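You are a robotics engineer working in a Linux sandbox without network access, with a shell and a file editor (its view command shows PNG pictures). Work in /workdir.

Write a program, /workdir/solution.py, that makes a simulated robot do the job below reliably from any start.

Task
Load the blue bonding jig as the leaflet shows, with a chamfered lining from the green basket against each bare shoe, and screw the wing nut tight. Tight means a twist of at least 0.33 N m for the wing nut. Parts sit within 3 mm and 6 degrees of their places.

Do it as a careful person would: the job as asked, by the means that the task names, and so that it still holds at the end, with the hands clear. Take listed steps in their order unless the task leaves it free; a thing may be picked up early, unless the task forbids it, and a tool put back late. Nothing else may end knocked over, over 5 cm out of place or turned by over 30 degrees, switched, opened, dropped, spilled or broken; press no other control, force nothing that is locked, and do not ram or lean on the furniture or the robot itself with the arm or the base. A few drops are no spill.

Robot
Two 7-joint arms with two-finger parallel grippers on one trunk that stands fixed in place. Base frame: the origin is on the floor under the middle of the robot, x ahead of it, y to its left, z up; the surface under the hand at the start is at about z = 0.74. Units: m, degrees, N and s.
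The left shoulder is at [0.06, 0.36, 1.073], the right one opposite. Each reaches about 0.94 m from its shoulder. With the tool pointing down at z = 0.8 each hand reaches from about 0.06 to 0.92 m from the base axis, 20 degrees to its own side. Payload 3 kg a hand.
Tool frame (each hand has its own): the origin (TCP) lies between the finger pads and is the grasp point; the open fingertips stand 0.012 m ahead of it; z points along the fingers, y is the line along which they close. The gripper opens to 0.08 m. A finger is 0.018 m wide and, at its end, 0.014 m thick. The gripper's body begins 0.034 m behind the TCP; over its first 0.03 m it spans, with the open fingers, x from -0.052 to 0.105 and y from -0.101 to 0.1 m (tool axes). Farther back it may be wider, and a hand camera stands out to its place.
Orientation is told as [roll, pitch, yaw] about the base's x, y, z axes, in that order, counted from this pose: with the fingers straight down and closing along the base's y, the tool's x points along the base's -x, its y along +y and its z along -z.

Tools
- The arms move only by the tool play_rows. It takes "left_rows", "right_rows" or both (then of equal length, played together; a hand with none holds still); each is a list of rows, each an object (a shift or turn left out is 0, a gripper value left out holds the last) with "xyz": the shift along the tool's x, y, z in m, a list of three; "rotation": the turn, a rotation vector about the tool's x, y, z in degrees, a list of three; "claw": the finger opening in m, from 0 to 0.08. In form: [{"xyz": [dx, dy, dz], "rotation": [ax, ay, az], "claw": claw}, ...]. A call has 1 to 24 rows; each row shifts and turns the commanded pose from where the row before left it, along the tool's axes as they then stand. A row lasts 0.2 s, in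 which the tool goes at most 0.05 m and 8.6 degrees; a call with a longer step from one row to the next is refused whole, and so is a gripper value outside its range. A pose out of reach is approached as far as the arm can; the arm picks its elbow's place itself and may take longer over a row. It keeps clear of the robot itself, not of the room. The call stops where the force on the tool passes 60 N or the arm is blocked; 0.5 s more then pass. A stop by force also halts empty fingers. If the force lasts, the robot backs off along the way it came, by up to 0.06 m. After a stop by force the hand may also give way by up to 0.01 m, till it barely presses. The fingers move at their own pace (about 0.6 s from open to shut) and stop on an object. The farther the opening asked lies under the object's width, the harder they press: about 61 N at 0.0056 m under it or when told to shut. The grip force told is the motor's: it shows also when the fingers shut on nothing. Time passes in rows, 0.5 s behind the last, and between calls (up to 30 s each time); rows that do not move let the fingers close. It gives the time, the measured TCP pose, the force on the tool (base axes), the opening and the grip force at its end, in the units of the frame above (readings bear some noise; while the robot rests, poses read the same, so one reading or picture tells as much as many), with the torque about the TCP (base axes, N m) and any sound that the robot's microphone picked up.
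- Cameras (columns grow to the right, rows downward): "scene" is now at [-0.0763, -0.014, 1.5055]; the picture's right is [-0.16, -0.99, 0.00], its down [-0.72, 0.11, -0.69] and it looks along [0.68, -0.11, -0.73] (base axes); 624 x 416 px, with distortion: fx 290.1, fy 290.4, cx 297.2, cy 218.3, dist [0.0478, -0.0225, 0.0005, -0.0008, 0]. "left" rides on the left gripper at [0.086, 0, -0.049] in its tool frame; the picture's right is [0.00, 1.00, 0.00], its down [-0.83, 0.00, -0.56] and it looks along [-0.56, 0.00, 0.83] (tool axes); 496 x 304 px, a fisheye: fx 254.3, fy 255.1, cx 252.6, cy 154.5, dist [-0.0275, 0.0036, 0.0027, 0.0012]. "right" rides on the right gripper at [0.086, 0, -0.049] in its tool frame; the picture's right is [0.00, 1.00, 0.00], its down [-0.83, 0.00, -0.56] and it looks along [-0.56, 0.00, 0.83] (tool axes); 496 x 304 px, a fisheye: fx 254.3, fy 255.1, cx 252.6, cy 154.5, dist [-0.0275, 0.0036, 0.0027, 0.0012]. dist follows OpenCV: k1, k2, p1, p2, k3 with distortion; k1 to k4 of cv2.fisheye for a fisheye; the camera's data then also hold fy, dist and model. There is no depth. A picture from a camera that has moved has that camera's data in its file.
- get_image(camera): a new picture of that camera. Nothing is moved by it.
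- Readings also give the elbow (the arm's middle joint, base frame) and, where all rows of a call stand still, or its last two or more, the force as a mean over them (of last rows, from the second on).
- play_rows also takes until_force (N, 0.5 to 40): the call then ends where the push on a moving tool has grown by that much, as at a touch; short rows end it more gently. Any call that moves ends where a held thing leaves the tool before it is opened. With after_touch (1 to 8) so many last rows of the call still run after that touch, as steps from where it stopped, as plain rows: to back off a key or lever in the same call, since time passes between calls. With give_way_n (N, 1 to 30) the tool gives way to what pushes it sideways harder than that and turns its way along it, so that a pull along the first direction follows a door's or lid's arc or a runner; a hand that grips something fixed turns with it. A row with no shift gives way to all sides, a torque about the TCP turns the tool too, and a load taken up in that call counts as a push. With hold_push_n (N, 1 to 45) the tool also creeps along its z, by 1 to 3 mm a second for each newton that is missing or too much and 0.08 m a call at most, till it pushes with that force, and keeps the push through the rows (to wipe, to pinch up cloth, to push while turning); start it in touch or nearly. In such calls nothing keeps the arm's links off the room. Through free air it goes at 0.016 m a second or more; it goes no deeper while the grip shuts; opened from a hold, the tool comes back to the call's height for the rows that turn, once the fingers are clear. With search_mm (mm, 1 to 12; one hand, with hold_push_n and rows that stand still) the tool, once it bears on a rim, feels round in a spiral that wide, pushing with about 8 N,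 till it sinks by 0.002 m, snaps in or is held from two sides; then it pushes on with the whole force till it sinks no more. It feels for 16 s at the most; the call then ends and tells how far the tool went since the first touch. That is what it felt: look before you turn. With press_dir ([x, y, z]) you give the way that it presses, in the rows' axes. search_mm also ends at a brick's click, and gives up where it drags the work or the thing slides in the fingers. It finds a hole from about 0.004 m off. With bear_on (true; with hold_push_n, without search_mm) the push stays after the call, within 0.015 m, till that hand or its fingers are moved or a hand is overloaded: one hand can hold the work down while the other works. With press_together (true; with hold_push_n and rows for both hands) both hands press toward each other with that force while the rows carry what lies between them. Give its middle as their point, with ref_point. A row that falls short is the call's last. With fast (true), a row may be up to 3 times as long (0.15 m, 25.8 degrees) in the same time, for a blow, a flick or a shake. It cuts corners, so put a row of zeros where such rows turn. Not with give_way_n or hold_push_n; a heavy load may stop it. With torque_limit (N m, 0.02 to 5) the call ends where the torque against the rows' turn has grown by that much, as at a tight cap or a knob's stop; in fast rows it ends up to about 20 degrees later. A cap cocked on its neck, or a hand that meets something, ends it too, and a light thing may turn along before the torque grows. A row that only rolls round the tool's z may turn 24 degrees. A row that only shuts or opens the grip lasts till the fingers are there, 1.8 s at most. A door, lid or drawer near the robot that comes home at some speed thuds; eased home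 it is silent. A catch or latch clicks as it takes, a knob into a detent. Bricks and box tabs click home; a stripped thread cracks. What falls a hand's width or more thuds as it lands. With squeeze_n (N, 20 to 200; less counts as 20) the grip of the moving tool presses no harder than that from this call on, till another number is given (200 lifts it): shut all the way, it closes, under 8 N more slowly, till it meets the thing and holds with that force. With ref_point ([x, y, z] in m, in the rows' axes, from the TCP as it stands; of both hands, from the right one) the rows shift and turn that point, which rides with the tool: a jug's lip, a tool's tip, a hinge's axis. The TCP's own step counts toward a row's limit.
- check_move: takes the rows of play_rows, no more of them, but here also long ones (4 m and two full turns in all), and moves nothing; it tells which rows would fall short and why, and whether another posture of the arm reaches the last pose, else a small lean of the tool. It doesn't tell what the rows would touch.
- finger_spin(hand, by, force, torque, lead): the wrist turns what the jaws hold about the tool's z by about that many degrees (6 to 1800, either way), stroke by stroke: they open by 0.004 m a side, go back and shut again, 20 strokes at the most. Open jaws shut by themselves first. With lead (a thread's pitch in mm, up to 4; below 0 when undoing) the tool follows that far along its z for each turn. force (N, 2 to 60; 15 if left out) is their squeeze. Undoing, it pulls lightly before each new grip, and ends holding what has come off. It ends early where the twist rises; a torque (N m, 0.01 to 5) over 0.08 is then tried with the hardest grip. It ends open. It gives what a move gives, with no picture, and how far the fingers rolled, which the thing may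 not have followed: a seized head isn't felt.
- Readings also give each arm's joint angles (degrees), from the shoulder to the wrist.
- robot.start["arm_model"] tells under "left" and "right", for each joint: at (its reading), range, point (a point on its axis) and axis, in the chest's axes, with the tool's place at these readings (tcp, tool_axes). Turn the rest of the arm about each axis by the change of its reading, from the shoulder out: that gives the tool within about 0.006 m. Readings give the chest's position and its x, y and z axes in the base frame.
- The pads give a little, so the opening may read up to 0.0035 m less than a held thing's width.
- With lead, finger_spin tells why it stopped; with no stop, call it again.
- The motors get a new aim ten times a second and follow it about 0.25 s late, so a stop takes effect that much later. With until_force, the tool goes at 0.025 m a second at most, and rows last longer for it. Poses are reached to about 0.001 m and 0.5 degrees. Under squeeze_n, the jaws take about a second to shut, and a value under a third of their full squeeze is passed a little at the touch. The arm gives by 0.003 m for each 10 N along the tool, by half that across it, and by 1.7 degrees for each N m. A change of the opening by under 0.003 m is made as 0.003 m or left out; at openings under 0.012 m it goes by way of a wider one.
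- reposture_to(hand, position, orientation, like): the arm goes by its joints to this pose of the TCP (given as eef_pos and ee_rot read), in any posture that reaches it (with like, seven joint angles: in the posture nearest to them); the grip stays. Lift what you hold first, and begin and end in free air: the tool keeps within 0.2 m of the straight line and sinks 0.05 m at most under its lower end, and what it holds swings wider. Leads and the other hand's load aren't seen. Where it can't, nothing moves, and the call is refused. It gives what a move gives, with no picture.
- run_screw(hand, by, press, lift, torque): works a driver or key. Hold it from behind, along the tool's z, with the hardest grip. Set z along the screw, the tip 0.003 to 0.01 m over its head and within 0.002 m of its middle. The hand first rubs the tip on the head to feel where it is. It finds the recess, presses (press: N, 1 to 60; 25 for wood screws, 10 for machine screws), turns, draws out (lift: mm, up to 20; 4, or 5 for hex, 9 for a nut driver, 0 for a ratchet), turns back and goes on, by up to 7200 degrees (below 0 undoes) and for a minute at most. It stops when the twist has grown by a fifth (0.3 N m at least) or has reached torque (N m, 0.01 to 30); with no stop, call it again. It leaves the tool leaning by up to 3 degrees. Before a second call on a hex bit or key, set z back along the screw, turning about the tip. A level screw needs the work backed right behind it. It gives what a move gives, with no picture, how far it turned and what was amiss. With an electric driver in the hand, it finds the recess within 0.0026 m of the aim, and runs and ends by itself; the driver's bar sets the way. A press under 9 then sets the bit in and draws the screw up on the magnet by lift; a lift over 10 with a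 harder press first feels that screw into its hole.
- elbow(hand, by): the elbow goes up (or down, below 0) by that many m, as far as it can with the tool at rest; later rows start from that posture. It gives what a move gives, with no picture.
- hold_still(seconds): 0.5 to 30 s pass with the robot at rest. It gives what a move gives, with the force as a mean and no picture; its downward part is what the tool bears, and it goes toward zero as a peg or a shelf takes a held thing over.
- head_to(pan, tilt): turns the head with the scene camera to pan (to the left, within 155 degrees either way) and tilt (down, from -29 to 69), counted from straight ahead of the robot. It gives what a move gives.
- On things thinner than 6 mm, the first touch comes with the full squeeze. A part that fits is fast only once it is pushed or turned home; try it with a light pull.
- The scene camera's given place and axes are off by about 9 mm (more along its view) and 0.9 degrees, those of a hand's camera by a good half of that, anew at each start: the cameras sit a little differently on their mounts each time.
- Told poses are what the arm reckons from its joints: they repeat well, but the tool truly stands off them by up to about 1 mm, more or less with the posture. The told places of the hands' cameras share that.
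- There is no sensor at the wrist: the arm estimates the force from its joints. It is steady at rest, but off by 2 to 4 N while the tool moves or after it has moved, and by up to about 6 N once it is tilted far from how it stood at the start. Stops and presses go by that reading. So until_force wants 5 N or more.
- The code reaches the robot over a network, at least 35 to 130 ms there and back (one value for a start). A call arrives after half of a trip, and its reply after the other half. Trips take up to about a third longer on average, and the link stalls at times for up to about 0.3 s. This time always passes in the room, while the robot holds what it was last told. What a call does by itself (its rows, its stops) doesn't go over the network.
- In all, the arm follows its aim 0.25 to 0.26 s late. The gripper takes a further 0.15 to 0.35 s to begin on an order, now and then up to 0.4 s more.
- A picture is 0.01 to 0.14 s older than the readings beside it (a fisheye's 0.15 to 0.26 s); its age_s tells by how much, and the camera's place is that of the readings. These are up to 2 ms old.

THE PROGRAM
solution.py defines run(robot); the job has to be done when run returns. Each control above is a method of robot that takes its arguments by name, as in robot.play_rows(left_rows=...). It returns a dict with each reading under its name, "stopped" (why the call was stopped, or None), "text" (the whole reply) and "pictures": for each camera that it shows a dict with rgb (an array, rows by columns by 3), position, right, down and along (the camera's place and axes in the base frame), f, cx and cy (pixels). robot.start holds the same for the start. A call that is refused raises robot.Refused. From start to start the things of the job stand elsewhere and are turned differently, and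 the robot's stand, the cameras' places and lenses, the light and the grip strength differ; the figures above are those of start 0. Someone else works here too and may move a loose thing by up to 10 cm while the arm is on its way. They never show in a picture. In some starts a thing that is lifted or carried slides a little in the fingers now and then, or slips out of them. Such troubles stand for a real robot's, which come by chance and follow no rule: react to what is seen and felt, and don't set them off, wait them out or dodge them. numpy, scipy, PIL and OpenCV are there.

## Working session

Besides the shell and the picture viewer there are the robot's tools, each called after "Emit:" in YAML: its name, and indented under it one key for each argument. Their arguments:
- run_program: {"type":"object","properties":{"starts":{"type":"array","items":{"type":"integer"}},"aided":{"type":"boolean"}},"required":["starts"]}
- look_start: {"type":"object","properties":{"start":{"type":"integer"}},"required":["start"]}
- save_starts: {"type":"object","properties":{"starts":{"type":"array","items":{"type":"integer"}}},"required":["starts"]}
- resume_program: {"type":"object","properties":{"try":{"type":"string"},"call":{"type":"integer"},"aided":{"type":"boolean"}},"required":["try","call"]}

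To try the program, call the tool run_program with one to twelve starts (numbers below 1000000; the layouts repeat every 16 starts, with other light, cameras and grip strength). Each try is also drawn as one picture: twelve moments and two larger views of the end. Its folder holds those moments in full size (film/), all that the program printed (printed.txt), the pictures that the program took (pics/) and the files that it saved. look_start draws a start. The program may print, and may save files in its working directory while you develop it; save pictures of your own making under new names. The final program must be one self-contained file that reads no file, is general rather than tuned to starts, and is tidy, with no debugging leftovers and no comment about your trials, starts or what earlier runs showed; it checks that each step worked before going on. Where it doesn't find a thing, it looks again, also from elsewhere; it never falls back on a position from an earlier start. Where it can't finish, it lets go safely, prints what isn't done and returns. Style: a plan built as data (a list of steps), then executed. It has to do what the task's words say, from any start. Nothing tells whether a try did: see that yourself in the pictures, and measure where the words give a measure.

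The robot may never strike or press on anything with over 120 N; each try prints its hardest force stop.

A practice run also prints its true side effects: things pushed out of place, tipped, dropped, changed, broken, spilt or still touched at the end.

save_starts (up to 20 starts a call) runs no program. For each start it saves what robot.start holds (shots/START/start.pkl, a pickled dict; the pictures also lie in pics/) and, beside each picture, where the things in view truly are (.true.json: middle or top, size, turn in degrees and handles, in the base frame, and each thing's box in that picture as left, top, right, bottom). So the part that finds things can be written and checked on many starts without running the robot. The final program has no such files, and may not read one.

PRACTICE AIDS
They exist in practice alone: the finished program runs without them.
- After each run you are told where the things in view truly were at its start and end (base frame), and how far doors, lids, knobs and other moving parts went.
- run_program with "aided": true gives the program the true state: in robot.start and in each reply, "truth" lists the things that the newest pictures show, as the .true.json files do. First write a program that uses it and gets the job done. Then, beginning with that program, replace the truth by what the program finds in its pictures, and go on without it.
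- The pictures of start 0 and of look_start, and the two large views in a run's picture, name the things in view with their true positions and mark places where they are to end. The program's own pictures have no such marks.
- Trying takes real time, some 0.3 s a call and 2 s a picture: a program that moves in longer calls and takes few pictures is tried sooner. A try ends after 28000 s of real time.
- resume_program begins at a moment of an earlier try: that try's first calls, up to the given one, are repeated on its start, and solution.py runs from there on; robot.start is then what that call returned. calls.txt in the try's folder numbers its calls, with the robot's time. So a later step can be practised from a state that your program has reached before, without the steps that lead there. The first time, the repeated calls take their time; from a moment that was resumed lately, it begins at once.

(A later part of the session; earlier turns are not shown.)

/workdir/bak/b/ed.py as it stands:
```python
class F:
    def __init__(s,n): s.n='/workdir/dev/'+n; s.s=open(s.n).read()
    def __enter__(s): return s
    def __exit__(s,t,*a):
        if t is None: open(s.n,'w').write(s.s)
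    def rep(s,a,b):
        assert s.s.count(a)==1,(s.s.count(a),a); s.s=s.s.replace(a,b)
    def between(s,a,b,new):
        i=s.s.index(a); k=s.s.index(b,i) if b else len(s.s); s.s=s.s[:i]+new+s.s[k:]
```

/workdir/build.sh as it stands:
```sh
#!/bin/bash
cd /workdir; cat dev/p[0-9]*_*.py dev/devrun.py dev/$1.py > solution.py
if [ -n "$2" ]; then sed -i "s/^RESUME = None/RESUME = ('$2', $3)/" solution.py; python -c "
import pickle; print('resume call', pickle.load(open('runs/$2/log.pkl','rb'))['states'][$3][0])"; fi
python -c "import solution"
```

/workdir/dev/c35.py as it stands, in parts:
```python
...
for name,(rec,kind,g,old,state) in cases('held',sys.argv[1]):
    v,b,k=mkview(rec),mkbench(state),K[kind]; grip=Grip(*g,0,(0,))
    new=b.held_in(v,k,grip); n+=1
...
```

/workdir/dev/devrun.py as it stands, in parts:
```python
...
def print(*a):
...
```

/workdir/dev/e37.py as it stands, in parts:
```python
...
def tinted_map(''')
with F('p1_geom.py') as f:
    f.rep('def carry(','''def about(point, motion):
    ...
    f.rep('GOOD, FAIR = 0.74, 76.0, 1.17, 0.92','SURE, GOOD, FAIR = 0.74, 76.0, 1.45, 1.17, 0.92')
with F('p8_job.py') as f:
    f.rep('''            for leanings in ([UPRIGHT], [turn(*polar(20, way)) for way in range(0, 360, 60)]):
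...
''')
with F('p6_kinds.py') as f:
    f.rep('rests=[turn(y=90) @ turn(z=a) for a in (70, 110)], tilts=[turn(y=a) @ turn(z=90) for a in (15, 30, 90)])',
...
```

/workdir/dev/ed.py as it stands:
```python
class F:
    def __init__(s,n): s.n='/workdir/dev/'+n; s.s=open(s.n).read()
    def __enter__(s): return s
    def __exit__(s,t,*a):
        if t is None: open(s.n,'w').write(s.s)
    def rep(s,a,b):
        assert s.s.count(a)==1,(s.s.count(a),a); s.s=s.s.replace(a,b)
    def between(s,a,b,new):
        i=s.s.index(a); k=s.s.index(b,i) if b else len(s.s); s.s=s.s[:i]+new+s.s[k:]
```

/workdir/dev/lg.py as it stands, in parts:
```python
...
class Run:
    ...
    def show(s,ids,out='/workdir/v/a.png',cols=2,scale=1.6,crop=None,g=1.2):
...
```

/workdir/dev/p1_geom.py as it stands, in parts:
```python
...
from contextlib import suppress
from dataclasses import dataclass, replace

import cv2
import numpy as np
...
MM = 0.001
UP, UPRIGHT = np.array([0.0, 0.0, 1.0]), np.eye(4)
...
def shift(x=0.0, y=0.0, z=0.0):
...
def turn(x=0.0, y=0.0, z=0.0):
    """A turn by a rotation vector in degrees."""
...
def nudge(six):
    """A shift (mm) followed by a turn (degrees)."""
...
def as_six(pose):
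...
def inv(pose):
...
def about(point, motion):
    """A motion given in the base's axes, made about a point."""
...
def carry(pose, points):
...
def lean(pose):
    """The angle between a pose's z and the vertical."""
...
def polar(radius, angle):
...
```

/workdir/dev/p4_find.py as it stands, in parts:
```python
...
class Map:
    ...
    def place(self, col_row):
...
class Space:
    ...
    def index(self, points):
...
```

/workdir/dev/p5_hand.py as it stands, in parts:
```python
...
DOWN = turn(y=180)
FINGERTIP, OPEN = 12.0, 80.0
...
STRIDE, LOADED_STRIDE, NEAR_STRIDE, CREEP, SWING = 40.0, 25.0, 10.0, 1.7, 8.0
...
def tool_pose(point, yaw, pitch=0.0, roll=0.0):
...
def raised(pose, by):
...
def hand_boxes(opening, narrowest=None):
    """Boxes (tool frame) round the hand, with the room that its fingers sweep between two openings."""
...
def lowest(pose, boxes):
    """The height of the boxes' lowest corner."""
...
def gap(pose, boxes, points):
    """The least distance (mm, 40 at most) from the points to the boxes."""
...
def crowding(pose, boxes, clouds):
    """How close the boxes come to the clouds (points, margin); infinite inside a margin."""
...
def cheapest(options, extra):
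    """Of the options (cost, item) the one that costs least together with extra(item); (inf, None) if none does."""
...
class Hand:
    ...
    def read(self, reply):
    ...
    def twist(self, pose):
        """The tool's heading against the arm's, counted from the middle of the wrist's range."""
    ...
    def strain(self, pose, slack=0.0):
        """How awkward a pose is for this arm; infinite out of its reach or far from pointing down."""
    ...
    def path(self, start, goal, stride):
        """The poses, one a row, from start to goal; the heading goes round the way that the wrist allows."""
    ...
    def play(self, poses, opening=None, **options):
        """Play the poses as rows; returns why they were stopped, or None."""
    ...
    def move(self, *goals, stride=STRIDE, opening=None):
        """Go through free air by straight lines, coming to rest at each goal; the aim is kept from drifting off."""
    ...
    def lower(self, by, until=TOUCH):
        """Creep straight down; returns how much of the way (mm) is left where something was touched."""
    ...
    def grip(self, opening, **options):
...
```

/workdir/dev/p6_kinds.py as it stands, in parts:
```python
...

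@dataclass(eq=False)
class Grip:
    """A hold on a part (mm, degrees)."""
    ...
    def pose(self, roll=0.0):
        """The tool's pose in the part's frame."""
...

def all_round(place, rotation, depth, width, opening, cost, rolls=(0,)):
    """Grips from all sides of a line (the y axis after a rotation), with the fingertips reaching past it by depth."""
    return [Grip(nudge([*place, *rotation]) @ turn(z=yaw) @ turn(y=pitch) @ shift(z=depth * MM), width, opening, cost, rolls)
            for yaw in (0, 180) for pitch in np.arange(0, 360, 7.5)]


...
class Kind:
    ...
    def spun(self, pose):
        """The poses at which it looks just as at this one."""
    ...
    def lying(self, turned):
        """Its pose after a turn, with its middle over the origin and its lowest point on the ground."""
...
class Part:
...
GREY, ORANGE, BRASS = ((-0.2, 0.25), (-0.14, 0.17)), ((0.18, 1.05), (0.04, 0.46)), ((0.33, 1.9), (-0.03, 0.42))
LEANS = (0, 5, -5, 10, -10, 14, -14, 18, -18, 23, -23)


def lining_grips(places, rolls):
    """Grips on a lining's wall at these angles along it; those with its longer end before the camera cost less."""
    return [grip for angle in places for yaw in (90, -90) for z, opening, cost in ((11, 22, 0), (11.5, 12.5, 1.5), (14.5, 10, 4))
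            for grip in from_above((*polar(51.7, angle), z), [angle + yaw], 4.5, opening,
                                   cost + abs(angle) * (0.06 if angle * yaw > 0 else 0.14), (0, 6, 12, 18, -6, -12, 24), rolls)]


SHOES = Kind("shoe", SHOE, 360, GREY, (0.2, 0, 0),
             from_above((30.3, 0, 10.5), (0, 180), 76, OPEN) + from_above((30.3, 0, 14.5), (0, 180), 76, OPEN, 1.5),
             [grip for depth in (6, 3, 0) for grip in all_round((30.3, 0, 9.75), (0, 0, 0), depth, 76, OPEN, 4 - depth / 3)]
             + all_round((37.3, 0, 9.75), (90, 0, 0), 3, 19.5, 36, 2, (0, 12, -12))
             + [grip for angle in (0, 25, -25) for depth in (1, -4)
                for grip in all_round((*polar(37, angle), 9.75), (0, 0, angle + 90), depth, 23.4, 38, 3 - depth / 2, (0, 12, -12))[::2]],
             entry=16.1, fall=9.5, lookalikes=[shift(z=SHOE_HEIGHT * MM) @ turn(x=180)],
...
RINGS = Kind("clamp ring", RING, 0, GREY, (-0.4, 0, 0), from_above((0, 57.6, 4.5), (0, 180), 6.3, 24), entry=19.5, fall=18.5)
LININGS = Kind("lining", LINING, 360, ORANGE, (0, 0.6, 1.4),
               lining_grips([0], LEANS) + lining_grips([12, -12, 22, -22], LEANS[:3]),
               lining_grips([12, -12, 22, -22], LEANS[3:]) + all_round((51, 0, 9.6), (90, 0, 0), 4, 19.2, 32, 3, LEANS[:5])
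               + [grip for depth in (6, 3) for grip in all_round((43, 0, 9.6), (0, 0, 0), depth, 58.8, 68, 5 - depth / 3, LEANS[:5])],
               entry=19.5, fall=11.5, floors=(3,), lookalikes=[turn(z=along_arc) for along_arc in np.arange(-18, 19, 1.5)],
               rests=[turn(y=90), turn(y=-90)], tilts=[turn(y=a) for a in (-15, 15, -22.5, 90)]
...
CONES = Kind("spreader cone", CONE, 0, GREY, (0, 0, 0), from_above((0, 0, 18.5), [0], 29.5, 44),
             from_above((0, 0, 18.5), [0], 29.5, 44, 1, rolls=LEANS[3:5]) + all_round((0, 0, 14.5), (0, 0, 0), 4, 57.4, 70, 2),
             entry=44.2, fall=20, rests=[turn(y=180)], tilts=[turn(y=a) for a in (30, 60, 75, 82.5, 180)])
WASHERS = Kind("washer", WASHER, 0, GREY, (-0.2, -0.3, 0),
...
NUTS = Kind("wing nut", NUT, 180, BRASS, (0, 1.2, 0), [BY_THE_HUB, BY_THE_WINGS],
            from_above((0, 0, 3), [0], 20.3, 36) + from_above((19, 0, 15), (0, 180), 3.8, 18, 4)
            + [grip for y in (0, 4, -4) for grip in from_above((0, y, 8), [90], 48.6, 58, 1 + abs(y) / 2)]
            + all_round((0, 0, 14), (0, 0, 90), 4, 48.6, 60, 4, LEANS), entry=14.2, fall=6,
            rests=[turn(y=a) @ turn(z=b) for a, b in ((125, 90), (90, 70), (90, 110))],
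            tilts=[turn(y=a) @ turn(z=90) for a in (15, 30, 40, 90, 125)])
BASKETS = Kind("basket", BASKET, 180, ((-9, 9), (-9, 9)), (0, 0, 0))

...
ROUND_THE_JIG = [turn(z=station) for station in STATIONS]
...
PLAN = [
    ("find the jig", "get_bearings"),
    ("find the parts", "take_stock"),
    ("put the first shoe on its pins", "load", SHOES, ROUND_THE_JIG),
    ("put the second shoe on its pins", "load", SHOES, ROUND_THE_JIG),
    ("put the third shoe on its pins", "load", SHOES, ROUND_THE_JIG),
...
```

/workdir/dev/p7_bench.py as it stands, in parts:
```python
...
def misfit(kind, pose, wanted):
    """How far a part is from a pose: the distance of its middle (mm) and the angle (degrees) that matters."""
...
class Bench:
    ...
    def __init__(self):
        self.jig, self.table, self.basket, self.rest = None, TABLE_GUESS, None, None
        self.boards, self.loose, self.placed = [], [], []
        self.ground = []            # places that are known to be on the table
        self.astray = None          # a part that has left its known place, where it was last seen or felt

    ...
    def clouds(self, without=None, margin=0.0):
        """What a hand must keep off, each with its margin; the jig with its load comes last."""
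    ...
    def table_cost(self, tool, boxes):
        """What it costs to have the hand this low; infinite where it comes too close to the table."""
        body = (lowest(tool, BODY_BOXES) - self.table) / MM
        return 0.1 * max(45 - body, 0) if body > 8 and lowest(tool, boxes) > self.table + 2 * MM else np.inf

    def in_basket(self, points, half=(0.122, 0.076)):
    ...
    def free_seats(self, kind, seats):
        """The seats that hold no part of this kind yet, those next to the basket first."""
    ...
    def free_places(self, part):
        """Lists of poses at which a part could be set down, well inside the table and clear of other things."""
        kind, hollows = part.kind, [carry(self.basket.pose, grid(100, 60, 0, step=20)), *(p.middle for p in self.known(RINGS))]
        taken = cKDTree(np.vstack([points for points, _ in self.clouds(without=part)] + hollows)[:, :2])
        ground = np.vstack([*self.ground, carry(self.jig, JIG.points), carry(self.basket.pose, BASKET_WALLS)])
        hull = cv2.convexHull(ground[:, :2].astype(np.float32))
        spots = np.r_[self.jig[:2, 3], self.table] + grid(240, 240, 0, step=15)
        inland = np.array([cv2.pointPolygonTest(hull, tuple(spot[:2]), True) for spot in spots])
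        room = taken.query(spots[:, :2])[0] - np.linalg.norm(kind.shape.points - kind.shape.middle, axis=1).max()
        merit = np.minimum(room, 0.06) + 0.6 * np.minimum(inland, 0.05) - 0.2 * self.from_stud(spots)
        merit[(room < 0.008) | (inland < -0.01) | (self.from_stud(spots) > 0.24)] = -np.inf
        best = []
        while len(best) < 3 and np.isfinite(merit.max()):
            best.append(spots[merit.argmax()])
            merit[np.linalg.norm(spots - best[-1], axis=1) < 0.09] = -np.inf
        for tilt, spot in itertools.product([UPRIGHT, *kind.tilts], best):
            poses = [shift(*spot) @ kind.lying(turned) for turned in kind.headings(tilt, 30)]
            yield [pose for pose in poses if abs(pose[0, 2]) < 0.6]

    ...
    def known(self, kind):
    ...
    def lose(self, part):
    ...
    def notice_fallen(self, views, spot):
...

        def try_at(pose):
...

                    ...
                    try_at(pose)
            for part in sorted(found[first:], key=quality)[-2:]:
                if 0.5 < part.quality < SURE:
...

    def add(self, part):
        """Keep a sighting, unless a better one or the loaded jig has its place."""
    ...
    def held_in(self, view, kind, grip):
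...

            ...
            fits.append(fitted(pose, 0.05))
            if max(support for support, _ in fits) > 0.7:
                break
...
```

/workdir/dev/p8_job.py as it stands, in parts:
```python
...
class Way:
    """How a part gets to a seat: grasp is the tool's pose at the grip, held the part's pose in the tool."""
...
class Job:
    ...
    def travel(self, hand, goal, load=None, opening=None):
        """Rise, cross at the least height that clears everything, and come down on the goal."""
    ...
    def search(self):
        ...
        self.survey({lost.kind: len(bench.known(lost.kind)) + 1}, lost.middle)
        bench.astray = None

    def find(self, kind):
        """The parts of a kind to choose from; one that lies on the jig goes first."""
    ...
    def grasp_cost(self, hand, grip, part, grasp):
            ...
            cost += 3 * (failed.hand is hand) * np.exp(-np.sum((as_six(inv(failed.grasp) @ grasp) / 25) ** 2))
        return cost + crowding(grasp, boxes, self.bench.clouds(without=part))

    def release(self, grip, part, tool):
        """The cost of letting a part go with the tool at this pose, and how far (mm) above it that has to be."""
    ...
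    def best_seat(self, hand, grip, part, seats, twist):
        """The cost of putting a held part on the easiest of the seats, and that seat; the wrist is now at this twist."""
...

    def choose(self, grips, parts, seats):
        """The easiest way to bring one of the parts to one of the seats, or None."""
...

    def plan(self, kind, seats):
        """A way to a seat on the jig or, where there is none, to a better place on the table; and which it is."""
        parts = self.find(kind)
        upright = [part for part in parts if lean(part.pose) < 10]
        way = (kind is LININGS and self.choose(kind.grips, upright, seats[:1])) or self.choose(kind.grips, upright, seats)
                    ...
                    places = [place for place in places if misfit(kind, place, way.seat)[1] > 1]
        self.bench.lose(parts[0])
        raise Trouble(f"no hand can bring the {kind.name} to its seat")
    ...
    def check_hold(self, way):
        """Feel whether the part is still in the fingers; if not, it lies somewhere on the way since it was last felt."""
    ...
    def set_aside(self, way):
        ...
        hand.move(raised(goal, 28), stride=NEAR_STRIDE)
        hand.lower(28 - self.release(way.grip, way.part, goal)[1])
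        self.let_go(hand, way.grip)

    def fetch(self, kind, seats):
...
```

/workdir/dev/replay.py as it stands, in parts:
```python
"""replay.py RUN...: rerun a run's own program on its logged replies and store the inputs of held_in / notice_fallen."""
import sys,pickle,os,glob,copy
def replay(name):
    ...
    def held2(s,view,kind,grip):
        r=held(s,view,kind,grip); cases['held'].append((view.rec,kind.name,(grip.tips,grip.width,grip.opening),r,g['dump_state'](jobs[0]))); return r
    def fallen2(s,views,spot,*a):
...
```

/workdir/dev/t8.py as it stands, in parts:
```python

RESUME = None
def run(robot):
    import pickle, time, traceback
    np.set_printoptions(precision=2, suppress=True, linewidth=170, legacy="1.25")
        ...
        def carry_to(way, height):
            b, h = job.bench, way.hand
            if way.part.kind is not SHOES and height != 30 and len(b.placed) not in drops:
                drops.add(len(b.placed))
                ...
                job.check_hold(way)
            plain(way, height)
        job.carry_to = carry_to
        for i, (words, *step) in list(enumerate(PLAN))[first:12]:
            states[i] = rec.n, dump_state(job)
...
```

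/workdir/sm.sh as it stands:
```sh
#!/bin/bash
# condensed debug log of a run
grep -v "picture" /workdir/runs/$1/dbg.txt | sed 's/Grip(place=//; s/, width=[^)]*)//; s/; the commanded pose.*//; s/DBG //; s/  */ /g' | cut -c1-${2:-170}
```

```bash
cd /workdir/dev; export OMP_NUM_THREADS=1 OPENBLAS_NUM_THREADS=1; sed -i 's/for support, _ in fits) > 0.7:/for support, _ in fits) > 0.76:/' p7_bench.py; timeout 560 python c36.py '030*' | cut -c1-200; cat /tmp/r1.txt /tmp/r2.txt | wc -l; python - <<'E'
exec(open('c9.py').read().split("r=Run(")[0])
r=Run('030_start40'); r.show([208,234],cols=2,scale=1.6)
E
```

```text
030_start39 117 lining 12 s 1.97 [468. 138. 748.] 0; 1.94 [468. 138. 748.] 1; 
030_start39 184 lining 14 s 1.90 [ 749. -141. 741.] 1; 1.89 [ 749. -141. 741.] 1; 
030_start39 268 wing nut 10 s 1.55 [752.  3. 743.] 3; 1.53 [752.  3. 743.] 1; 
030_start39 291 wing nut 10 s 1.61 [ 752. -137. 743.] 1; 1.53 [ 752. -137. 743.] 1; 
030_start40 88 clamp ring 7 s 1.66 [778. -65. 756.] 7; 1.66 [778. -65. 756.] 7; 
030_start40 96 clamp ring 8 s 1.66 [777. -65. 757.] 7; 1.64 [777. -66. 756.] 7; 
030_start40 104 clamp ring 7 s 1.67 [777. -66. 757.] 7; 1.65 [777. -66. 756.] 7; 
030_start40 112 clamp ring 7 s 1.62 [778. -66. 755.] 6; 1.61 [778. -66. 755.] 6; 
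030_start40 120 clamp ring 7 s 1.63 [777. -65. 756.] 7; 1.62 [777. -65. 756.] 7; 
030_start40 131 clamp ring 5 s 1.64 [778. -66. 756.] 6; 1.63 [778. -66. 756.] 6; 
030_start40 144 clamp ring 6 s 1.61 [777. -66. 756.] 7; 1.59 [777. -66. 756.] 7; 
030_start40 153 clamp ring 7 s 1.65 [778. -65. 755.] 6; 1.61 [777. -65. 756.] 7; 
030_start40 162 clamp ring 8 s 1.61 [777. -66. 757.] 7; 1.61 [777. -66. 757.] 7; 
030_start40 171 clamp ring 7 s 1.63 [777. -66. 757.] 7; 1.61 [777. -66. 756.] 7; 
030_start40 180 clamp ring 8 s 1.65 [777. -65. 756.] 7; 1.64 [777. -65. 757.] 7; 
030_start40 192 clamp ring 10 s 1.64 [777. -65. 756.] 7; 1.63 [777. -65. 756.] 7; 
030_start40 218 clamp ring 6 s 1.64 [ 742. -184. 749.] 0; 1.63 [ 742. -184. 749.] 1; 
030_start42 184 lining 21 s 1.91 [488. 252. 760.] 0; 1.91 [488. 252. 760.] 0; 
030_start42 261 wing nut 13 s 1.69 [762. -20. 758.] 1; 1.68 [762. -20. 758.] 1; 
030_start43 103 shoe 10 s 1.48 [ 614. -176. 741.] 1; 1.48 [ 614. -176. 741.] 0; 
030_start43 141 clamp ring 4 s 1.56 [ 750. -104. 738.] 0; 1.26 [ 753. -103. 738.] 5; 
030_start43 172 lining 16 s 1.84 [391. 167. 742.] 1; 1.83 [391. 167. 742.] 1; 
030_start43 284 wing nut 10 s 1.61 [704. -81. 739.] 124; 1.60 [705. -81. 739.] 124; 
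030_start43 315 wing nut 10 s 1.58 [705. -81. 738.] 124; 1.53 [705. -81. 738.] 124; 
030_start43 414 wing nut 10 s 1.68 [704. -80. 740.] 125; 1.65 [704. -81. 739.] 125; 
030_start43 439 wing nut 9 s 1.66 [ 687. -105. 737.] 126; 1.54 [ 687. -105. 737.] 123; 
030_start43 448 wing nut 10 s 1.60 [ 686. -104. 739.] 123; 1.59 [ 686. -104. 739.] 122; 
030_start43 457 wing nut 9 s 1.67 [ 687. -104. 738.] 126; 1.66 [ 687. -104. 739.] 125; 
030_start43 466 wing nut 9 s 1.66 [ 687. -105. 738.] 125; 1.64 [ 687. -105. 738.] 125; 
030_start43 475 wing nut 9 s 1.69 [ 687. -104. 738.] 125; 1.66 [ 687. -104. 739.] 125; 
030_start43 498 wing nut 11 s 1.65 [ 691. -105. 740.] 90; 1.63 [ 691. -104. 740.] 91; 
030_start43 515 wing nut 12 s 1.51 [ 695. -102. 739.] 94; 1.47 [ 695. -102. 740.] 90; 
030_start43 533 wing nut 10 s 1.52 [ 699. -101. 741.] 94; 1.48 [ 699. -100. 741.] 98; 
030_start43 556 wing nut 10 s 1.55 [703. -99. 740.] 95; 1.49 [ 703. -100. 741.] 94; 
030_start44 143 lining 16 s 1.96 [530. 149. 750.] 2; 1.96 [530. 149. 750.] 3; 
030_start44 223 wing nut 11 s 1.78 [ 760. -162. 751.] 1; 1.78 [ 760. -162. 751.] 2; 
030_start45 33 shoe 9 s 1.60 [675. -76. 756.] 0; 1.03 [758. -34. 758.] 66!; 
030_start46 201 wing nut 10 s 1.79 [ 490. -180. 752.] 0; 1.52 [ 490. -180. 752.] 3; 
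030_start47 219 wing nut 11 s 1.71 [771. -97. 751.] 4; 1.64 [770. -98. 754.] 2; 
11
```

View /workdir/v/a.png

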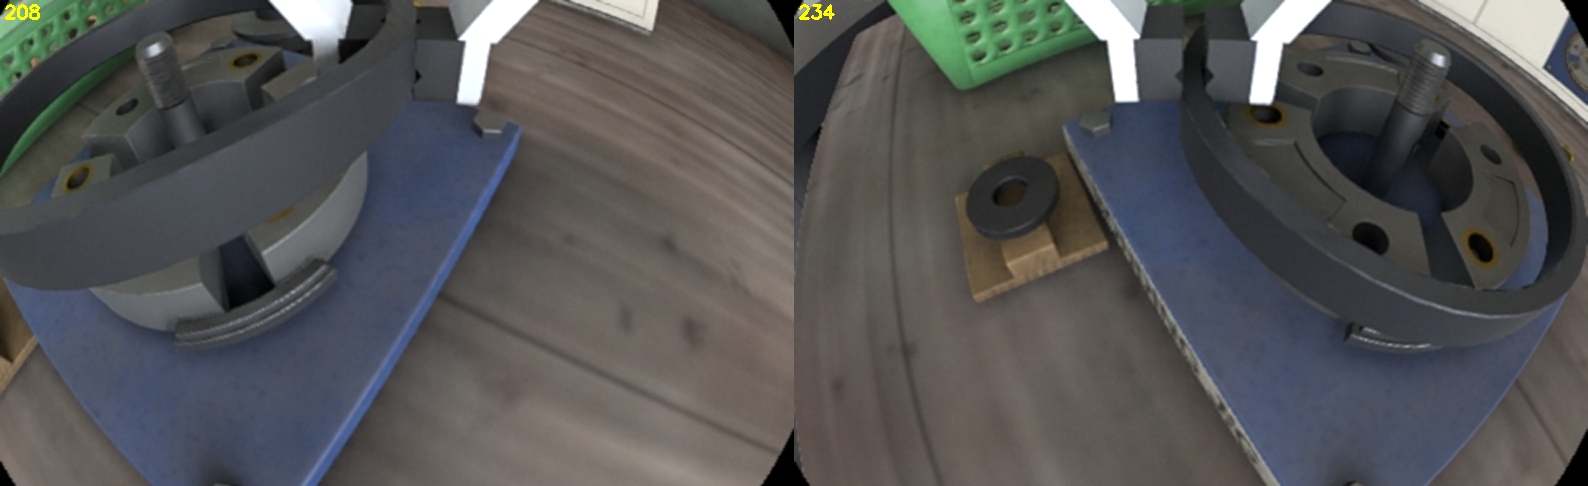

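```bash
cd /workdir/dev; export OMP_NUM_THREADS=1 OPENBLAS_NUM_THREADS=1; ../sm.sh 030_start43 120 | awk '/calibrated left/{p=1} p' | grep -v -E "survey|fallen" | sed -n 4,34p; python - <<'E'
exec(open('c9.py').read().split("r=Run(")[0])
r=Run('030_start43'); r.show([431,483,490,507,523,544],cols=3,scale=2.2,crop=(120,0,380,170))
E
```

```text
choose 10.5 left [-0. -3.7 15.53] 60 lean 109 90 5 23
again wing nut 1.31 [ 0.06 3.31 4.42 3.35 -4.85 2.39]
close 0.45 399 [ 0.24 -0.09 -0.13 0.1 0.73 0.25]
grasp off [ 0.27 -0.96 -0.2 -0.09 0.15 0.04] 0.0
width 48.5
held 0.45 385 [-0.15 -0.27 0.2 -0.06 0.19 0.18]
held 0.56 385 [ -2.73 0.22 2.91 1.01 -17.92 -1.05]
 [433] stopped: stopped in row 17 (left hand): the force on the tool changed by as much as was asked
Trouble: no hand can bring the wing nut to its seat.
Trouble: no hand can bring the wing nut to its seat.
Trouble: no hand can bring the wing nut to its seat.
Trouble: no hand can bring the wing nut to its seat.
choose 12.2 left [ 0. 3.7 15.53] 60 lean 116 90 3 23
again wing nut 1.44 [-0.05 1.09 -0.22 2.98 0.19 -0.25]
close 0.62 400 [-0.68 -0.47 -0.33 0.28 -0.19 -0.15]
grasp off [ 0.56 0.63 0.24 0.09 -0.05 -0.07] 0.0
width 49.0
held 0.68 398 [-0.66 0.05 -0.03 -0.56 -4.49 0.03]
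held 0.76 398 [-2.05 0.07 0.87 -0.05 -8.58 0.24]
choose 17.8 right [-0. -3.97 13.48] 60 lean 91 30 8 52
again wing nut 1.61 [ 0.09 0.11 -1.52 -0.25 -1.4 1.51]
close 0.68 416 [-0.56 -0.89 0.7 -0.4 -0.03 0.2 ]
grasp off [-0.33 0.2 0.97 -0.07 0.06 0.05] 0.0
width 41.0
Trouble: the grip missed the wing nut.
choose 18.5 right [-0. -3.86 12.96] 60 lean 89 30 13 45
again wing nut 1.48 [ 1.56 0.23 -0.19 -0.28 -2.56 0.19]
close 0.71 415 [-1.13 -0.52 0.35 0.28 0.32 0.4 ]
grasp off [-0.53 0.67 0.63 0.07 0.05 -0.02] 0.0
width 41.0
Trouble: the grip missed the wing nut.
```

View /workdir/v/a.png

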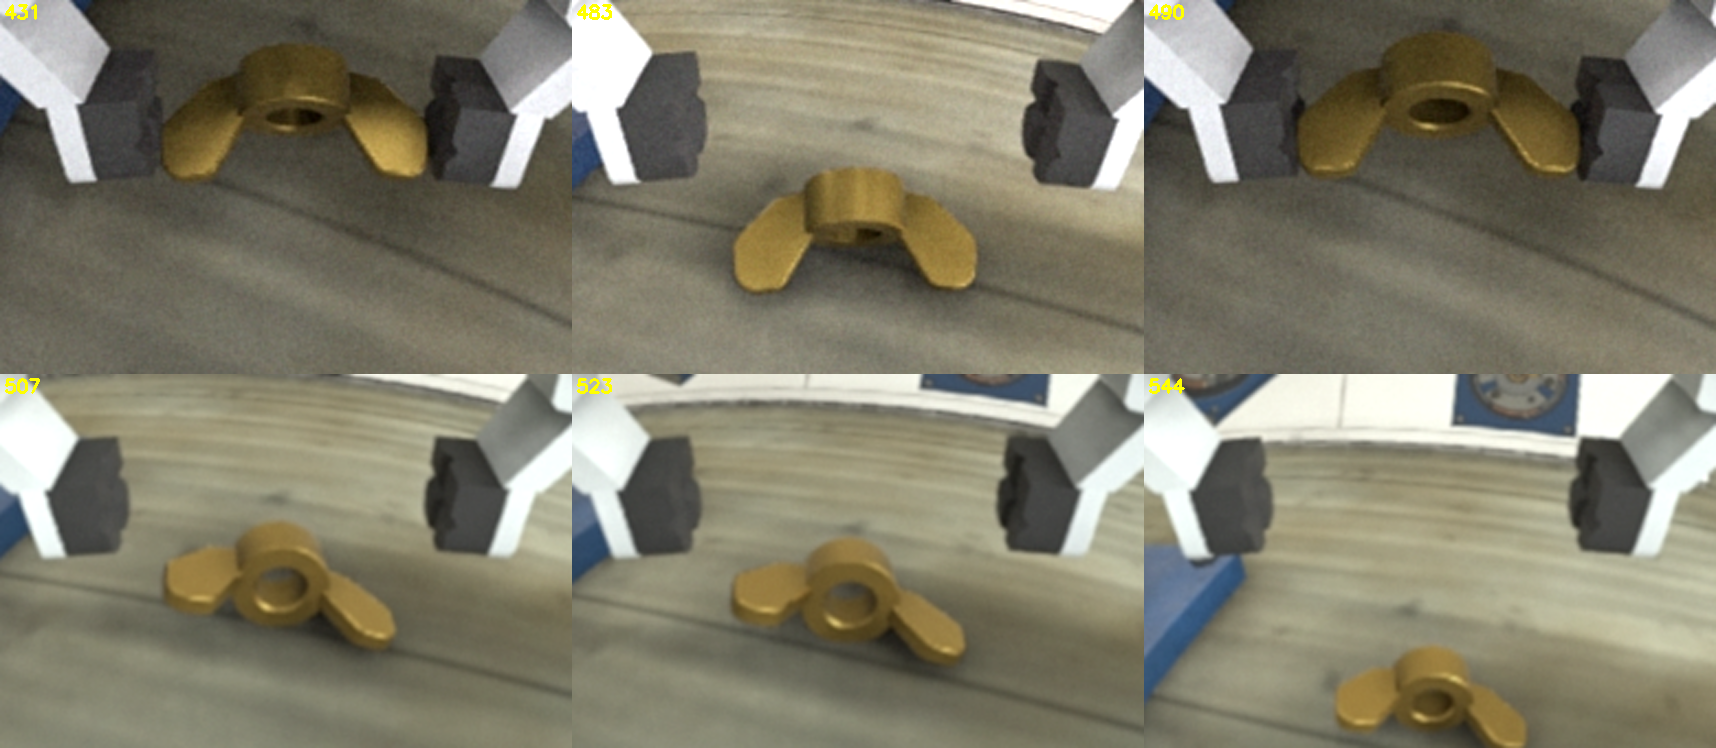

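```bash
cd /workdir/dev; export OMP_NUM_THREADS=1 OPENBLAS_NUM_THREADS=1; cat > e38.py <<'E'
from ed import F
with F('p6_kinds.py') as f:
    f.between('def all_round(','@dataclass(eq=False)\nclass Kind','''def all_round(place, rotation, depth, width, opening, cost, rolls=(0,), asides=(0,)):
    """Grips from all sides of a line (the y axis after a rotation), with the fingertips reaching past it by depth."""
    return [Grip(nudge([*place, *rotation]) @ turn(z=yaw) @ turn(y=pitch) @ shift(aside * MM, 0, depth * MM),
                 width, opening, cost + abs(aside) / 4, rolls)
            for yaw in (0, 180) for pitch in np.arange(0, 360, 7.5) for aside in asides]


''')
    f.between('''            + all_round((0, 0, 14), (0, 0, 90), 4''','BASKETS =','''            + all_round((0, 0, 14), (0, 0, 90), 3.5, 48.6, 60, 4, LEANS[:3], (0, 5, -5))
            + all_round((0, 0, 5.15), (90, 0, 0), -2, 10.3, 20, 6), entry=14.2, fall=8,
            rests=[turn(y=a) @ turn(z=b) for a, b in ((125, 90), (90, 70), (90, 110))],
            tilts=[turn(y=a) @ turn(z=90) for a in (15, 30, 38, 42, 46, 125, 110)])
''')
    f.rep('(30, 60, 75, 82.5, 180)','(30, 60, 82.5, 90, 95, 180)')
with F('p7_bench.py') as f:
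    f.rep('lowest(tool, boxes) > self.table + 2 * MM else','lowest(tool, boxes) > self.table + MM else')
    f.rep('''if abs(pose[0, 2]) < 0.6]''','''if abs(pose[0, 2]) < 0.6 and not any(np.allclose(pose[:3, :3], used[:3, :3]) for used in self.tilted)]''')
    f.rep('''        self.astray = None          #''','''        self.tilted = []            # the poses other than upright at which the part in work has been set down
        self.astray = None          #''')
with F('p8_job.py') as f:
    f.rep('''        hand.lower(28 - self.release(way.grip, way.part, goal)[1])
''','''        hand.lower(28 - self.release(way.grip, way.part, goal)[1])
        self.bench.tilted += [way.seat] if lean(way.seat) > 1 else []
''')
    f.rep('''                bench.astray = None
                return
            seen''','''                bench.astray, bench.tilted = None, []
                return
            seen''')
    f.rep('''        return cost + crowding(grasp, boxes, self.bench.clouds(without=part))''','''        clouds = self.bench.clouds(without=part)
        return cost + crowding(grasp, boxes, clouds) + 2 * max(2.5 - gap(grasp, boxes, clouds[-1][0]), 0)''')
E
python e38.py; cat > c37.py <<'E'
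# offline righting chains
exec(open('cs.py').read())
r=Run(sys.argv[1]); rng=np.random.default_rng(1)
def settle(k,seat):
    R=seat.copy(); R[:3,3]=0; up=R[2,:3]; at=carry(seat,k.shape.middle)
    if k is NUTS: n=np.array([0,0,1.]) if lean(seat)<50 else np.array([0,np.sign(up[1])*np.sin(np.radians(125)),np.cos(np.radians(125))])
    elif k is CONES: n=np.array([0,0,1. if lean(seat)<99 else -1])
    elif k is LININGS: n=np.array([0,0,1.]) if lean(seat)<30 else np.array([-1. if up[0]<0.2 else 1,0,0])
    Q=np.eye(4); Q[:3,:3]=Rotation.align_vectors([up],[n])[0].as_matrix()
    return at,R@Q
for kind,step,rests in ((NUTS,11,NUTS.rests[:2]),(LININGS,8,LININGS.rests),(CONES,9,CONES.rests)):
  for ri,rest in enumerate(rests):
    for yaw in rng.uniform(0,360,2):
        j=r.job(step); b=j.bench; p=b.known(kind)[0]; at,R=p.middle,turn(z=yaw)@rest; out=[]; t=time.time()
        seats=b.free_seats(kind,PLAN[step][3])
        for n in range(10):
            p.pose=shift(*at[:2],b.table+(3*MM if b.in_basket(at) else 0))@kind.lying(R); p.tumbled=lean(R)>1
            try: way,direct=j.plan(kind,seats)
            except Trouble as e: out.append('FAIL'); break
            if direct: out.append('direct'); break
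            b.tilted+=[way.seat] if lean(way.seat)>1 else []
            out.append(f"{way.hand.side[0]}{way.grip.width} {lean(way.grasp@DOWN):.0f}/{lean(way.seat@way.grip.pose()@DOWN):.0f} ->{lean(way.seat):.0f},{way.seat[2,0]:.1f} h{j.release(way.grip,p,way.seat@way.grip.pose())[1]:.0f}")
            at,R=settle(kind,way.seat); j.active=way.hand
        print(kind.name,ri,round(yaw),round(time.time()-t),'s',' | '.join(out),flush=True)
E
timeout 560 python c37.py 030_start47; cat /tmp/r1.txt /tmp/r2.txt | tail -4
```

```text
wing nut 0 184 15 s r48.6 20/20 ->125,0.0 h0 | r48.6 28/51 ->46,-0.0 h6 | direct
wing nut 0 342 16 s r48.6 32/32 ->125,-0.0 h0 | r48.6 28/51 ->46,-0.0 h6 | direct
wing nut 1 52 25 s l10.3 35/25 ->110,0.0 h0 | r48.6 5/5 ->125,-0.0 h0 | r48.6 28/51 ->46,-0.0 h6 | direct
wing nut 1 342 15 s l10.3 2/30 ->110,0.0 h4 | r48.6 28/51 ->46,-0.0 h6 | direct
lining 0 112 29 s FAIL
lining 0 152 29 s FAIL
lining 1 298 24 s FAIL
lining 1 147 23 s FAIL
spreader cone 0 198 43 s r57.4 23/22 ->180,0.0 h0 | r57.4 45/45 ->90,1.0 h17 | direct
spreader cone 0 10 53 s r57.4 23/23 ->180,-0.0 h0 | r57.4 45/45 ->90,1.0 h17 | direct
030_start47 306 306 ALL DONE 11 1
030_start48 277 277 ALL DONE 10 0
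030_start43 571 571 NOT DONE start the wing nut on its thread 18 26
029_start32 572 572 NOT DONE start the wing nut on its thread 11 27
```

```bash
cd /workdir/dev; export OMP_NUM_THREADS=1 OPENBLAS_NUM_THREADS=1; cat > e39.py <<'E'
from ed import F
with F('p1_geom.py') as f:
    f.rep('from dataclasses import dataclass, replace\n','from dataclasses import dataclass, replace\nfrom functools import cache\n')
with F('p6_kinds.py') as f:
    f.between('@dataclass(eq=False)\nclass Grip','@dataclass(eq=False)\nclass Kind','''def slacks(leans=(0,), twists=(0,), offsets=(0,)):
    """Ways for a hand to stand off its grip, which the part takes up as the fingers shut: their costs and motions."""
    both_ways = lambda values: sorted({sign * value for value in values for sign in (1, -1)})
    errors = np.array([(0, y, 0, a, 0, c) for a in both_ways(leans) for c in both_ways(twists) for y in both_ways(offsets)])
    return 0.12 * np.abs(errors).sum(1), np.array([about(FINGERTIP * MM * UP, nudge(error)) for error in errors])


EXACT = slacks()


@dataclass(eq=False)
class Grip:
    """A hold on a part (mm)."""
    pose: np.ndarray                # the tool's pose in the part's frame
    width: float                    # the opening with the part between the pads
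    opening: float                  # the opening before the grip
    cost: float
    slack: tuple

    @property
    def loose(self):
        return min(max(self.width + 7, 14), OPEN)

    def holds(self, opening):
        return max(self.width - 4, 0.8) < opening < self.width + 3


def from_above(place, yaws, width, opening, cost=0.0, pitches=(0, 8, -8, 16, -16, 24, 32), slack=EXACT):
    """Grips on an upright part, with the fingertips' lowest corner near a place."""
    return [Grip(tool_pose((place + 6 * abs(np.sin(np.radians(pitch))) * UP) * MM, yaw, pitch) @ shift(z=-FINGERTIP * MM),
                 width, opening, cost + 0.1 * abs(pitch), slack) for yaw in yaws for pitch in pitches]


def all_round(place, rotation, depth, width, opening, cost, slack=EXACT, asides=(0,)):
    """Grips from all sides of a line (the y axis after a rotation), with the fingertips reaching past it by depth."""
    return [Grip(nudge([*place, *rotation]) @ turn(z=yaw) @ turn(y=pitch) @ shift(aside * MM, 0, (depth - FINGERTIP) * MM),
                 width, opening, cost + abs(aside) / 4, slack)
            for yaw in (0, 180) for aside in asides for pitch in np.arange(0, 360, 7.5)]


''')
    f.rep('LEANS = (0, 5, -5, 10, -10, 14, -14, 18, -18, 23, -23)','LEANS = (0, 5, 10, 14, 18, 23)')
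    f.rep('def lining_grips(places, rolls):','def lining_grips(places, slack):')
    f.rep('-6, -12, 24), rolls)]','-6, -12, 24), slack)]')
    f.rep('19.5, 36, 2, (0, 12, -12))','19.5, 36, 2, slacks((0, 12)))')
    f.rep('3 - depth / 2, (0, 12, -12))','3 - depth / 2, slacks((0, 12)))')
    f.between('''               lining_grips([0], LEANS)''','''               entry=19.5, fall=11.5''','''               lining_grips([0], slacks(LEANS)) + lining_grips([12, -12, 22, -22], slacks(LEANS[:2])),
               lining_grips([12, -12, 22, -22], slacks(LEANS[2:]))
               + from_above((51.7, 0, 11), (90, -90), 4.5, 70, 8, (6, 15, 24), slacks((0, 10, 18), (0, 20, 35), (0, 12, 22)))
               + all_round((51, 0, 9.6), (90, 0, 0), 4, 19.2, 32, 3, slacks(LEANS[:3]))
               + all_round((51, 0, 9.6), (90, 0, 0), 4, 19.2, 70, 8, slacks((0, 10, 18), (0, 20, 35, 48), (0, 10, 20)))
               + [grip for angle in (20, -20) for depth, opening, cost, slack in (
                   (2, 32, 4, slacks(LEANS[:4])), (1, 70, 8, slacks((0, 10), (0, 20, 35), (0, 10, 20))))
                  for grip in all_round((*polar(51, angle), 9.6), (90, 0, 0), depth, 19.2, opening, cost, slack)]
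               + [grip for depth in (6, 3) for grip in all_round((43, 0, 9.6), (0, 0, 0), depth, 58.8, 68, 5 - depth / 3, slacks(LEANS[:3]))],
''')
    f.rep('rolls=LEANS[3:5])','slack=slacks([10]))')
    f.rep('48.6, 60, 4, LEANS[:3], (0, 5, -5))','48.6, 60, 4, slacks(LEANS[:2]), (0, 5, -5))')
for n in ('p7_bench.py','p8_job.py','c35.py','c37.py'):
    with F(n) as f: f.s=f.s.replace('.pose()','.pose')
with F('c35.py') as f: f.rep('Grip(*g,0,(0,))','Grip(g[0]@shift(z=-12*MM),*g[1:],0,EXACT)')
with F('replay.py') as f: f.rep('(grip.tips,',"(grip.tips if hasattr(grip,'tips') else grip.pose@g['shift'](z=0.012),")
with F('p8_job.py') as f:
    f.between('    def choose(','    def plan(','''    def chooser(self, grips, parts):
        """A function that gives the easiest way to bring one of the parts to one of some seats, or None."""
        @cache
        def best_grasp(hand, grip):
            costs, motions = grip.slack
            grasps = [(hand.strain(grasp) + cost, (part, grasp)) for part in parts for pose in part.kind.spun(part.pose) @ grip.pose
                      if pose[2, 2] < 0 for cost, grasp in zip(costs, pose @ motions)]
            return cheapest(grasps, lambda item: self.grasp_cost(hand, grip, *item))

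        def choose(seats):
            ways = {}

            def effort(option):
                hand, grip = option
                taking, taken = best_grasp(hand, grip) if any((seat @ grip.pose)[2, 2] < 0 for seat in seats) else (np.inf, None)
                if taken is None:
                    return np.inf
                putting, seat = self.best_seat(hand, grip, taken[0], seats, hand.twist(taken[1]))
                ways[option] = Way(hand, grip, *taken, inv(grip.pose), seat)
                return taking + putting

            cost, option = cheapest([(1.5 * (hand is not self.active) + 1.5 * (not hand.calibrated) + grip.cost, (hand, grip))
                                     for hand in self.hands for grip in grips], effort)
            print("DBG choose", round(cost, 1), option[0].side, as_six(option[1].pose @ shift(z=0.012))[:3], option[1].opening, "lean", *(round(lean(p)) for p in (ways[option].part.pose, ways[option].seat, ways[option].grasp @ DOWN, ways[option].seat @ option[1].pose @ DOWN))) if option and parts[0].quality else 0
            return ways.get(option)

        return choose

''')
    f.between('''        upright = [part for part in parts if lean''','''        self.bench.lose(parts[0])''','''        choose = self.chooser(kind.grips, [part for part in parts if lean(part.pose) < 10])
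        if way := (kind is LININGS and choose(seats[:1])) or choose(seats):
            return way, True
        for part in sorted(parts, key=lambda part: lean(part.pose)):
            choose = self.chooser([*kind.grips, *kind.other_grips], [part])
            for places in self.bench.free_places(part):
                while way := choose(places):
                    if lean(way.seat) > 1 or self.chooser(kind.grips, [Part(kind, way.seat)])(seats):
                        return way, False
                    places = [place for place in places if misfit(kind, place, way.seat)[1] > 1]
''')
E
python e39.py; cat > c38.py <<'E'
# coverage: linings lying anywhere in the basket
exec(open('cs.py').read())
rng=np.random.default_rng(2)
for name in sys.argv[1:]:
  r=Run(name); kind=LININGS
  for ri,rest in enumerate([UPRIGHT]+LININGS.rests):
    res=[]; t=time.time()
    while len(res)<7:
        j=r.job(8); b=j.bench; p=b.known(kind)[0]
        x,y,yaw=rng.choice([-55,0,55])+rng.normal(0,18),rng.normal(0,18),rng.uniform(-90,90)
        p.pose=b.basket.pose@shift(x*MM,y*MM,3*MM)@kind.lying(turn(z=yaw)@rest); p.tumbled=True
        if np.any(np.abs(carry(inv(b.basket.pose),p.cloud))[:,:2].max(0)>(0.116,0.07)): continue
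        try: way,direct=j.plan(kind,b.free_seats(kind,ROUND_THE_JIG)); s=f"{way.grip.width}/{way.grip.opening}>{lean(way.seat):.0f}"
        except Trouble: s='FAIL'
        res.append(f"({x:.0f},{y:.0f},{yaw:.0f}) {s}")
    print(name,ri,round(time.time()-t),'s','; '.join(res),flush=True)
E
pkill -f replay.py; ls cases; (timeout 570 python c38.py 030_start46 > /tmp/o1.txt 2>&1 &); timeout 570 python c38.py 030_start47; cat /tmp/o1.txt
```

```text
029_start32.pkl
030_start39.pkl
030_start40.pkl
030_start41.pkl
030_start42.pkl
030_start43.pkl
030_start44.pkl
030_start45.pkl
030_start46.pkl
030_start47.pkl
030_start48.pkl
030_start47 0 27 s (46,-7,-73) 4.5/70>0; (-23,21,-56) 4.5/22>0; (60,-10,11) 4.5/22>0; (-61,-6,30) 4.5/22>0; (53,10,33) 4.5/22>0; (2,-16,-28) 4.5/22>0; (6,7,-33) 4.5/22>0
030_start47 1 40 s (14,37,35) 19.2/32>90; (28,15,69) 58.8/68>90; (-36,13,26) 19.2/32>90; (-3,16,65) 58.8/68>90; (-8,4,20) 19.2/32>90; (-74,-10,-29) FAIL; (51,24,-72) 19.2/70>90
030_start47 2 57 s (19,-26,72) 19.2/70>90; (-33,2,85) 19.2/70>90; (60,-5,-55) 19.2/70>90; (12,-4,19) 19.2/32>90; (-57,12,-72) FAIL; (27,-0,13) 19.2/32>90; (9,-1,84) 19.2/70>90
030_start46 0 25 s (46,-7,-73) 4.5/70>0; (-23,21,-56) 4.5/22>0; (60,-10,11) 4.5/22>0; (-61,-6,30) 4.5/22>0; (53,10,33) 4.5/22>0; (2,-16,-28) 4.5/22>0; (6,7,-33) 4.5/22>0
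030_start46 1 42 s (14,37,35) 19.2/32>90; (28,15,69) 58.8/68>90; (-36,13,26) 19.2/32>90; (-3,16,65) 58.8/68>90; (-8,4,20) 19.2/32>90; (-74,-10,-29) FAIL; (51,24,-72) 19.2/70>90
030_start46 2 56 s (19,-26,72) 58.8/68>90; (-33,2,85) 19.2/70>90; (60,-5,-55) 19.2/70>90; (12,-4,19) 19.2/32>90; (-57,12,-72) 19.2/70>90; (27,-0,13) 19.2/32>90; (9,-1,84) 19.2/70>90
```

```bash
cd /workdir/dev; python - <<'E'
from ed import F
with F('p6_kinds.py') as f:
    f.rep('19.2, 70, 8, slacks((0, 10, 18), (0, 20, 35, 48), (0, 10, 20)))','19.2, OPEN, 8, slacks((0, 10, 16, 22), (0, 20, 35, 48), (0, 10, 18, 26)))')
    f.rep('(1, 70, 8, slacks((0, 10), (0, 20, 35), (0, 10, 20)))','(1, OPEN, 8, slacks((0, 10), (0, 20, 35), (0, 10, 18, 26)))')
s=open('t8.py').read()
a=s.index('            if way.part.kind is not SHOES'); b=s.index('            plain(way, height)')
s=s[:a]+'''            if height != 30 and len(b.placed) not in drops and len(b.placed) in DROPS:
                drops.add(len(b.placed))
                real, got = h.move, []
                h.move = lambda *goals, **kw: got.extend(goals)
                load = carry(way.held, way.part.kind.shape.points)
                job.travel(h, raised(way.seat @ inv(way.held), height), load=load)
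                h.move = real
                poses = [h.aim]
                for g in got: poses += h.path(poses[-1], g, LOADED_STRIDE) + [g]
                h.play(poses[1:rng.integers(5, 9)])
                boxes = np.concatenate([hand_boxes(way.grip.loose, 0), [[load.min(0), load.max(0)]]])
                for _ in range(60):
                    x = rng.uniform(-1, 1, 3) * (12 if way.part.kind is RINGS else 50)
                    pose = h.aim @ nudge([*rng.uniform(-20, 20, 2), -10, *x])
                    if all(h.strain(p) < 2 and lowest(p, boxes) > b.table + 0.03 and np.isfinite(crowding(p, boxes, b.clouds(margin=5.0))) for p in h.path(h.aim, pose, 10)):
                        h.move(pose); break
                print("DBG DROP", way.part.kind.name, "at", as_six(inv(b.jig) @ h.aim)[:3], "lean", round(lean(h.aim @ way.held)))
                h.grip(way.grip.loose); h.move(raised(h.aim, 40)); h.grip(way.grip.width - 8)
                job.check_hold(way)
'''+s[b:]
s=s.replace('RESUME = None\n','RESUME = None\nDROPS = range(2, 10)\n').replace('[first:12]','[first:]')
open('t9.py','w').write(s)
E
cd ..; ./build.sh t9
```

```text
(no output)
```

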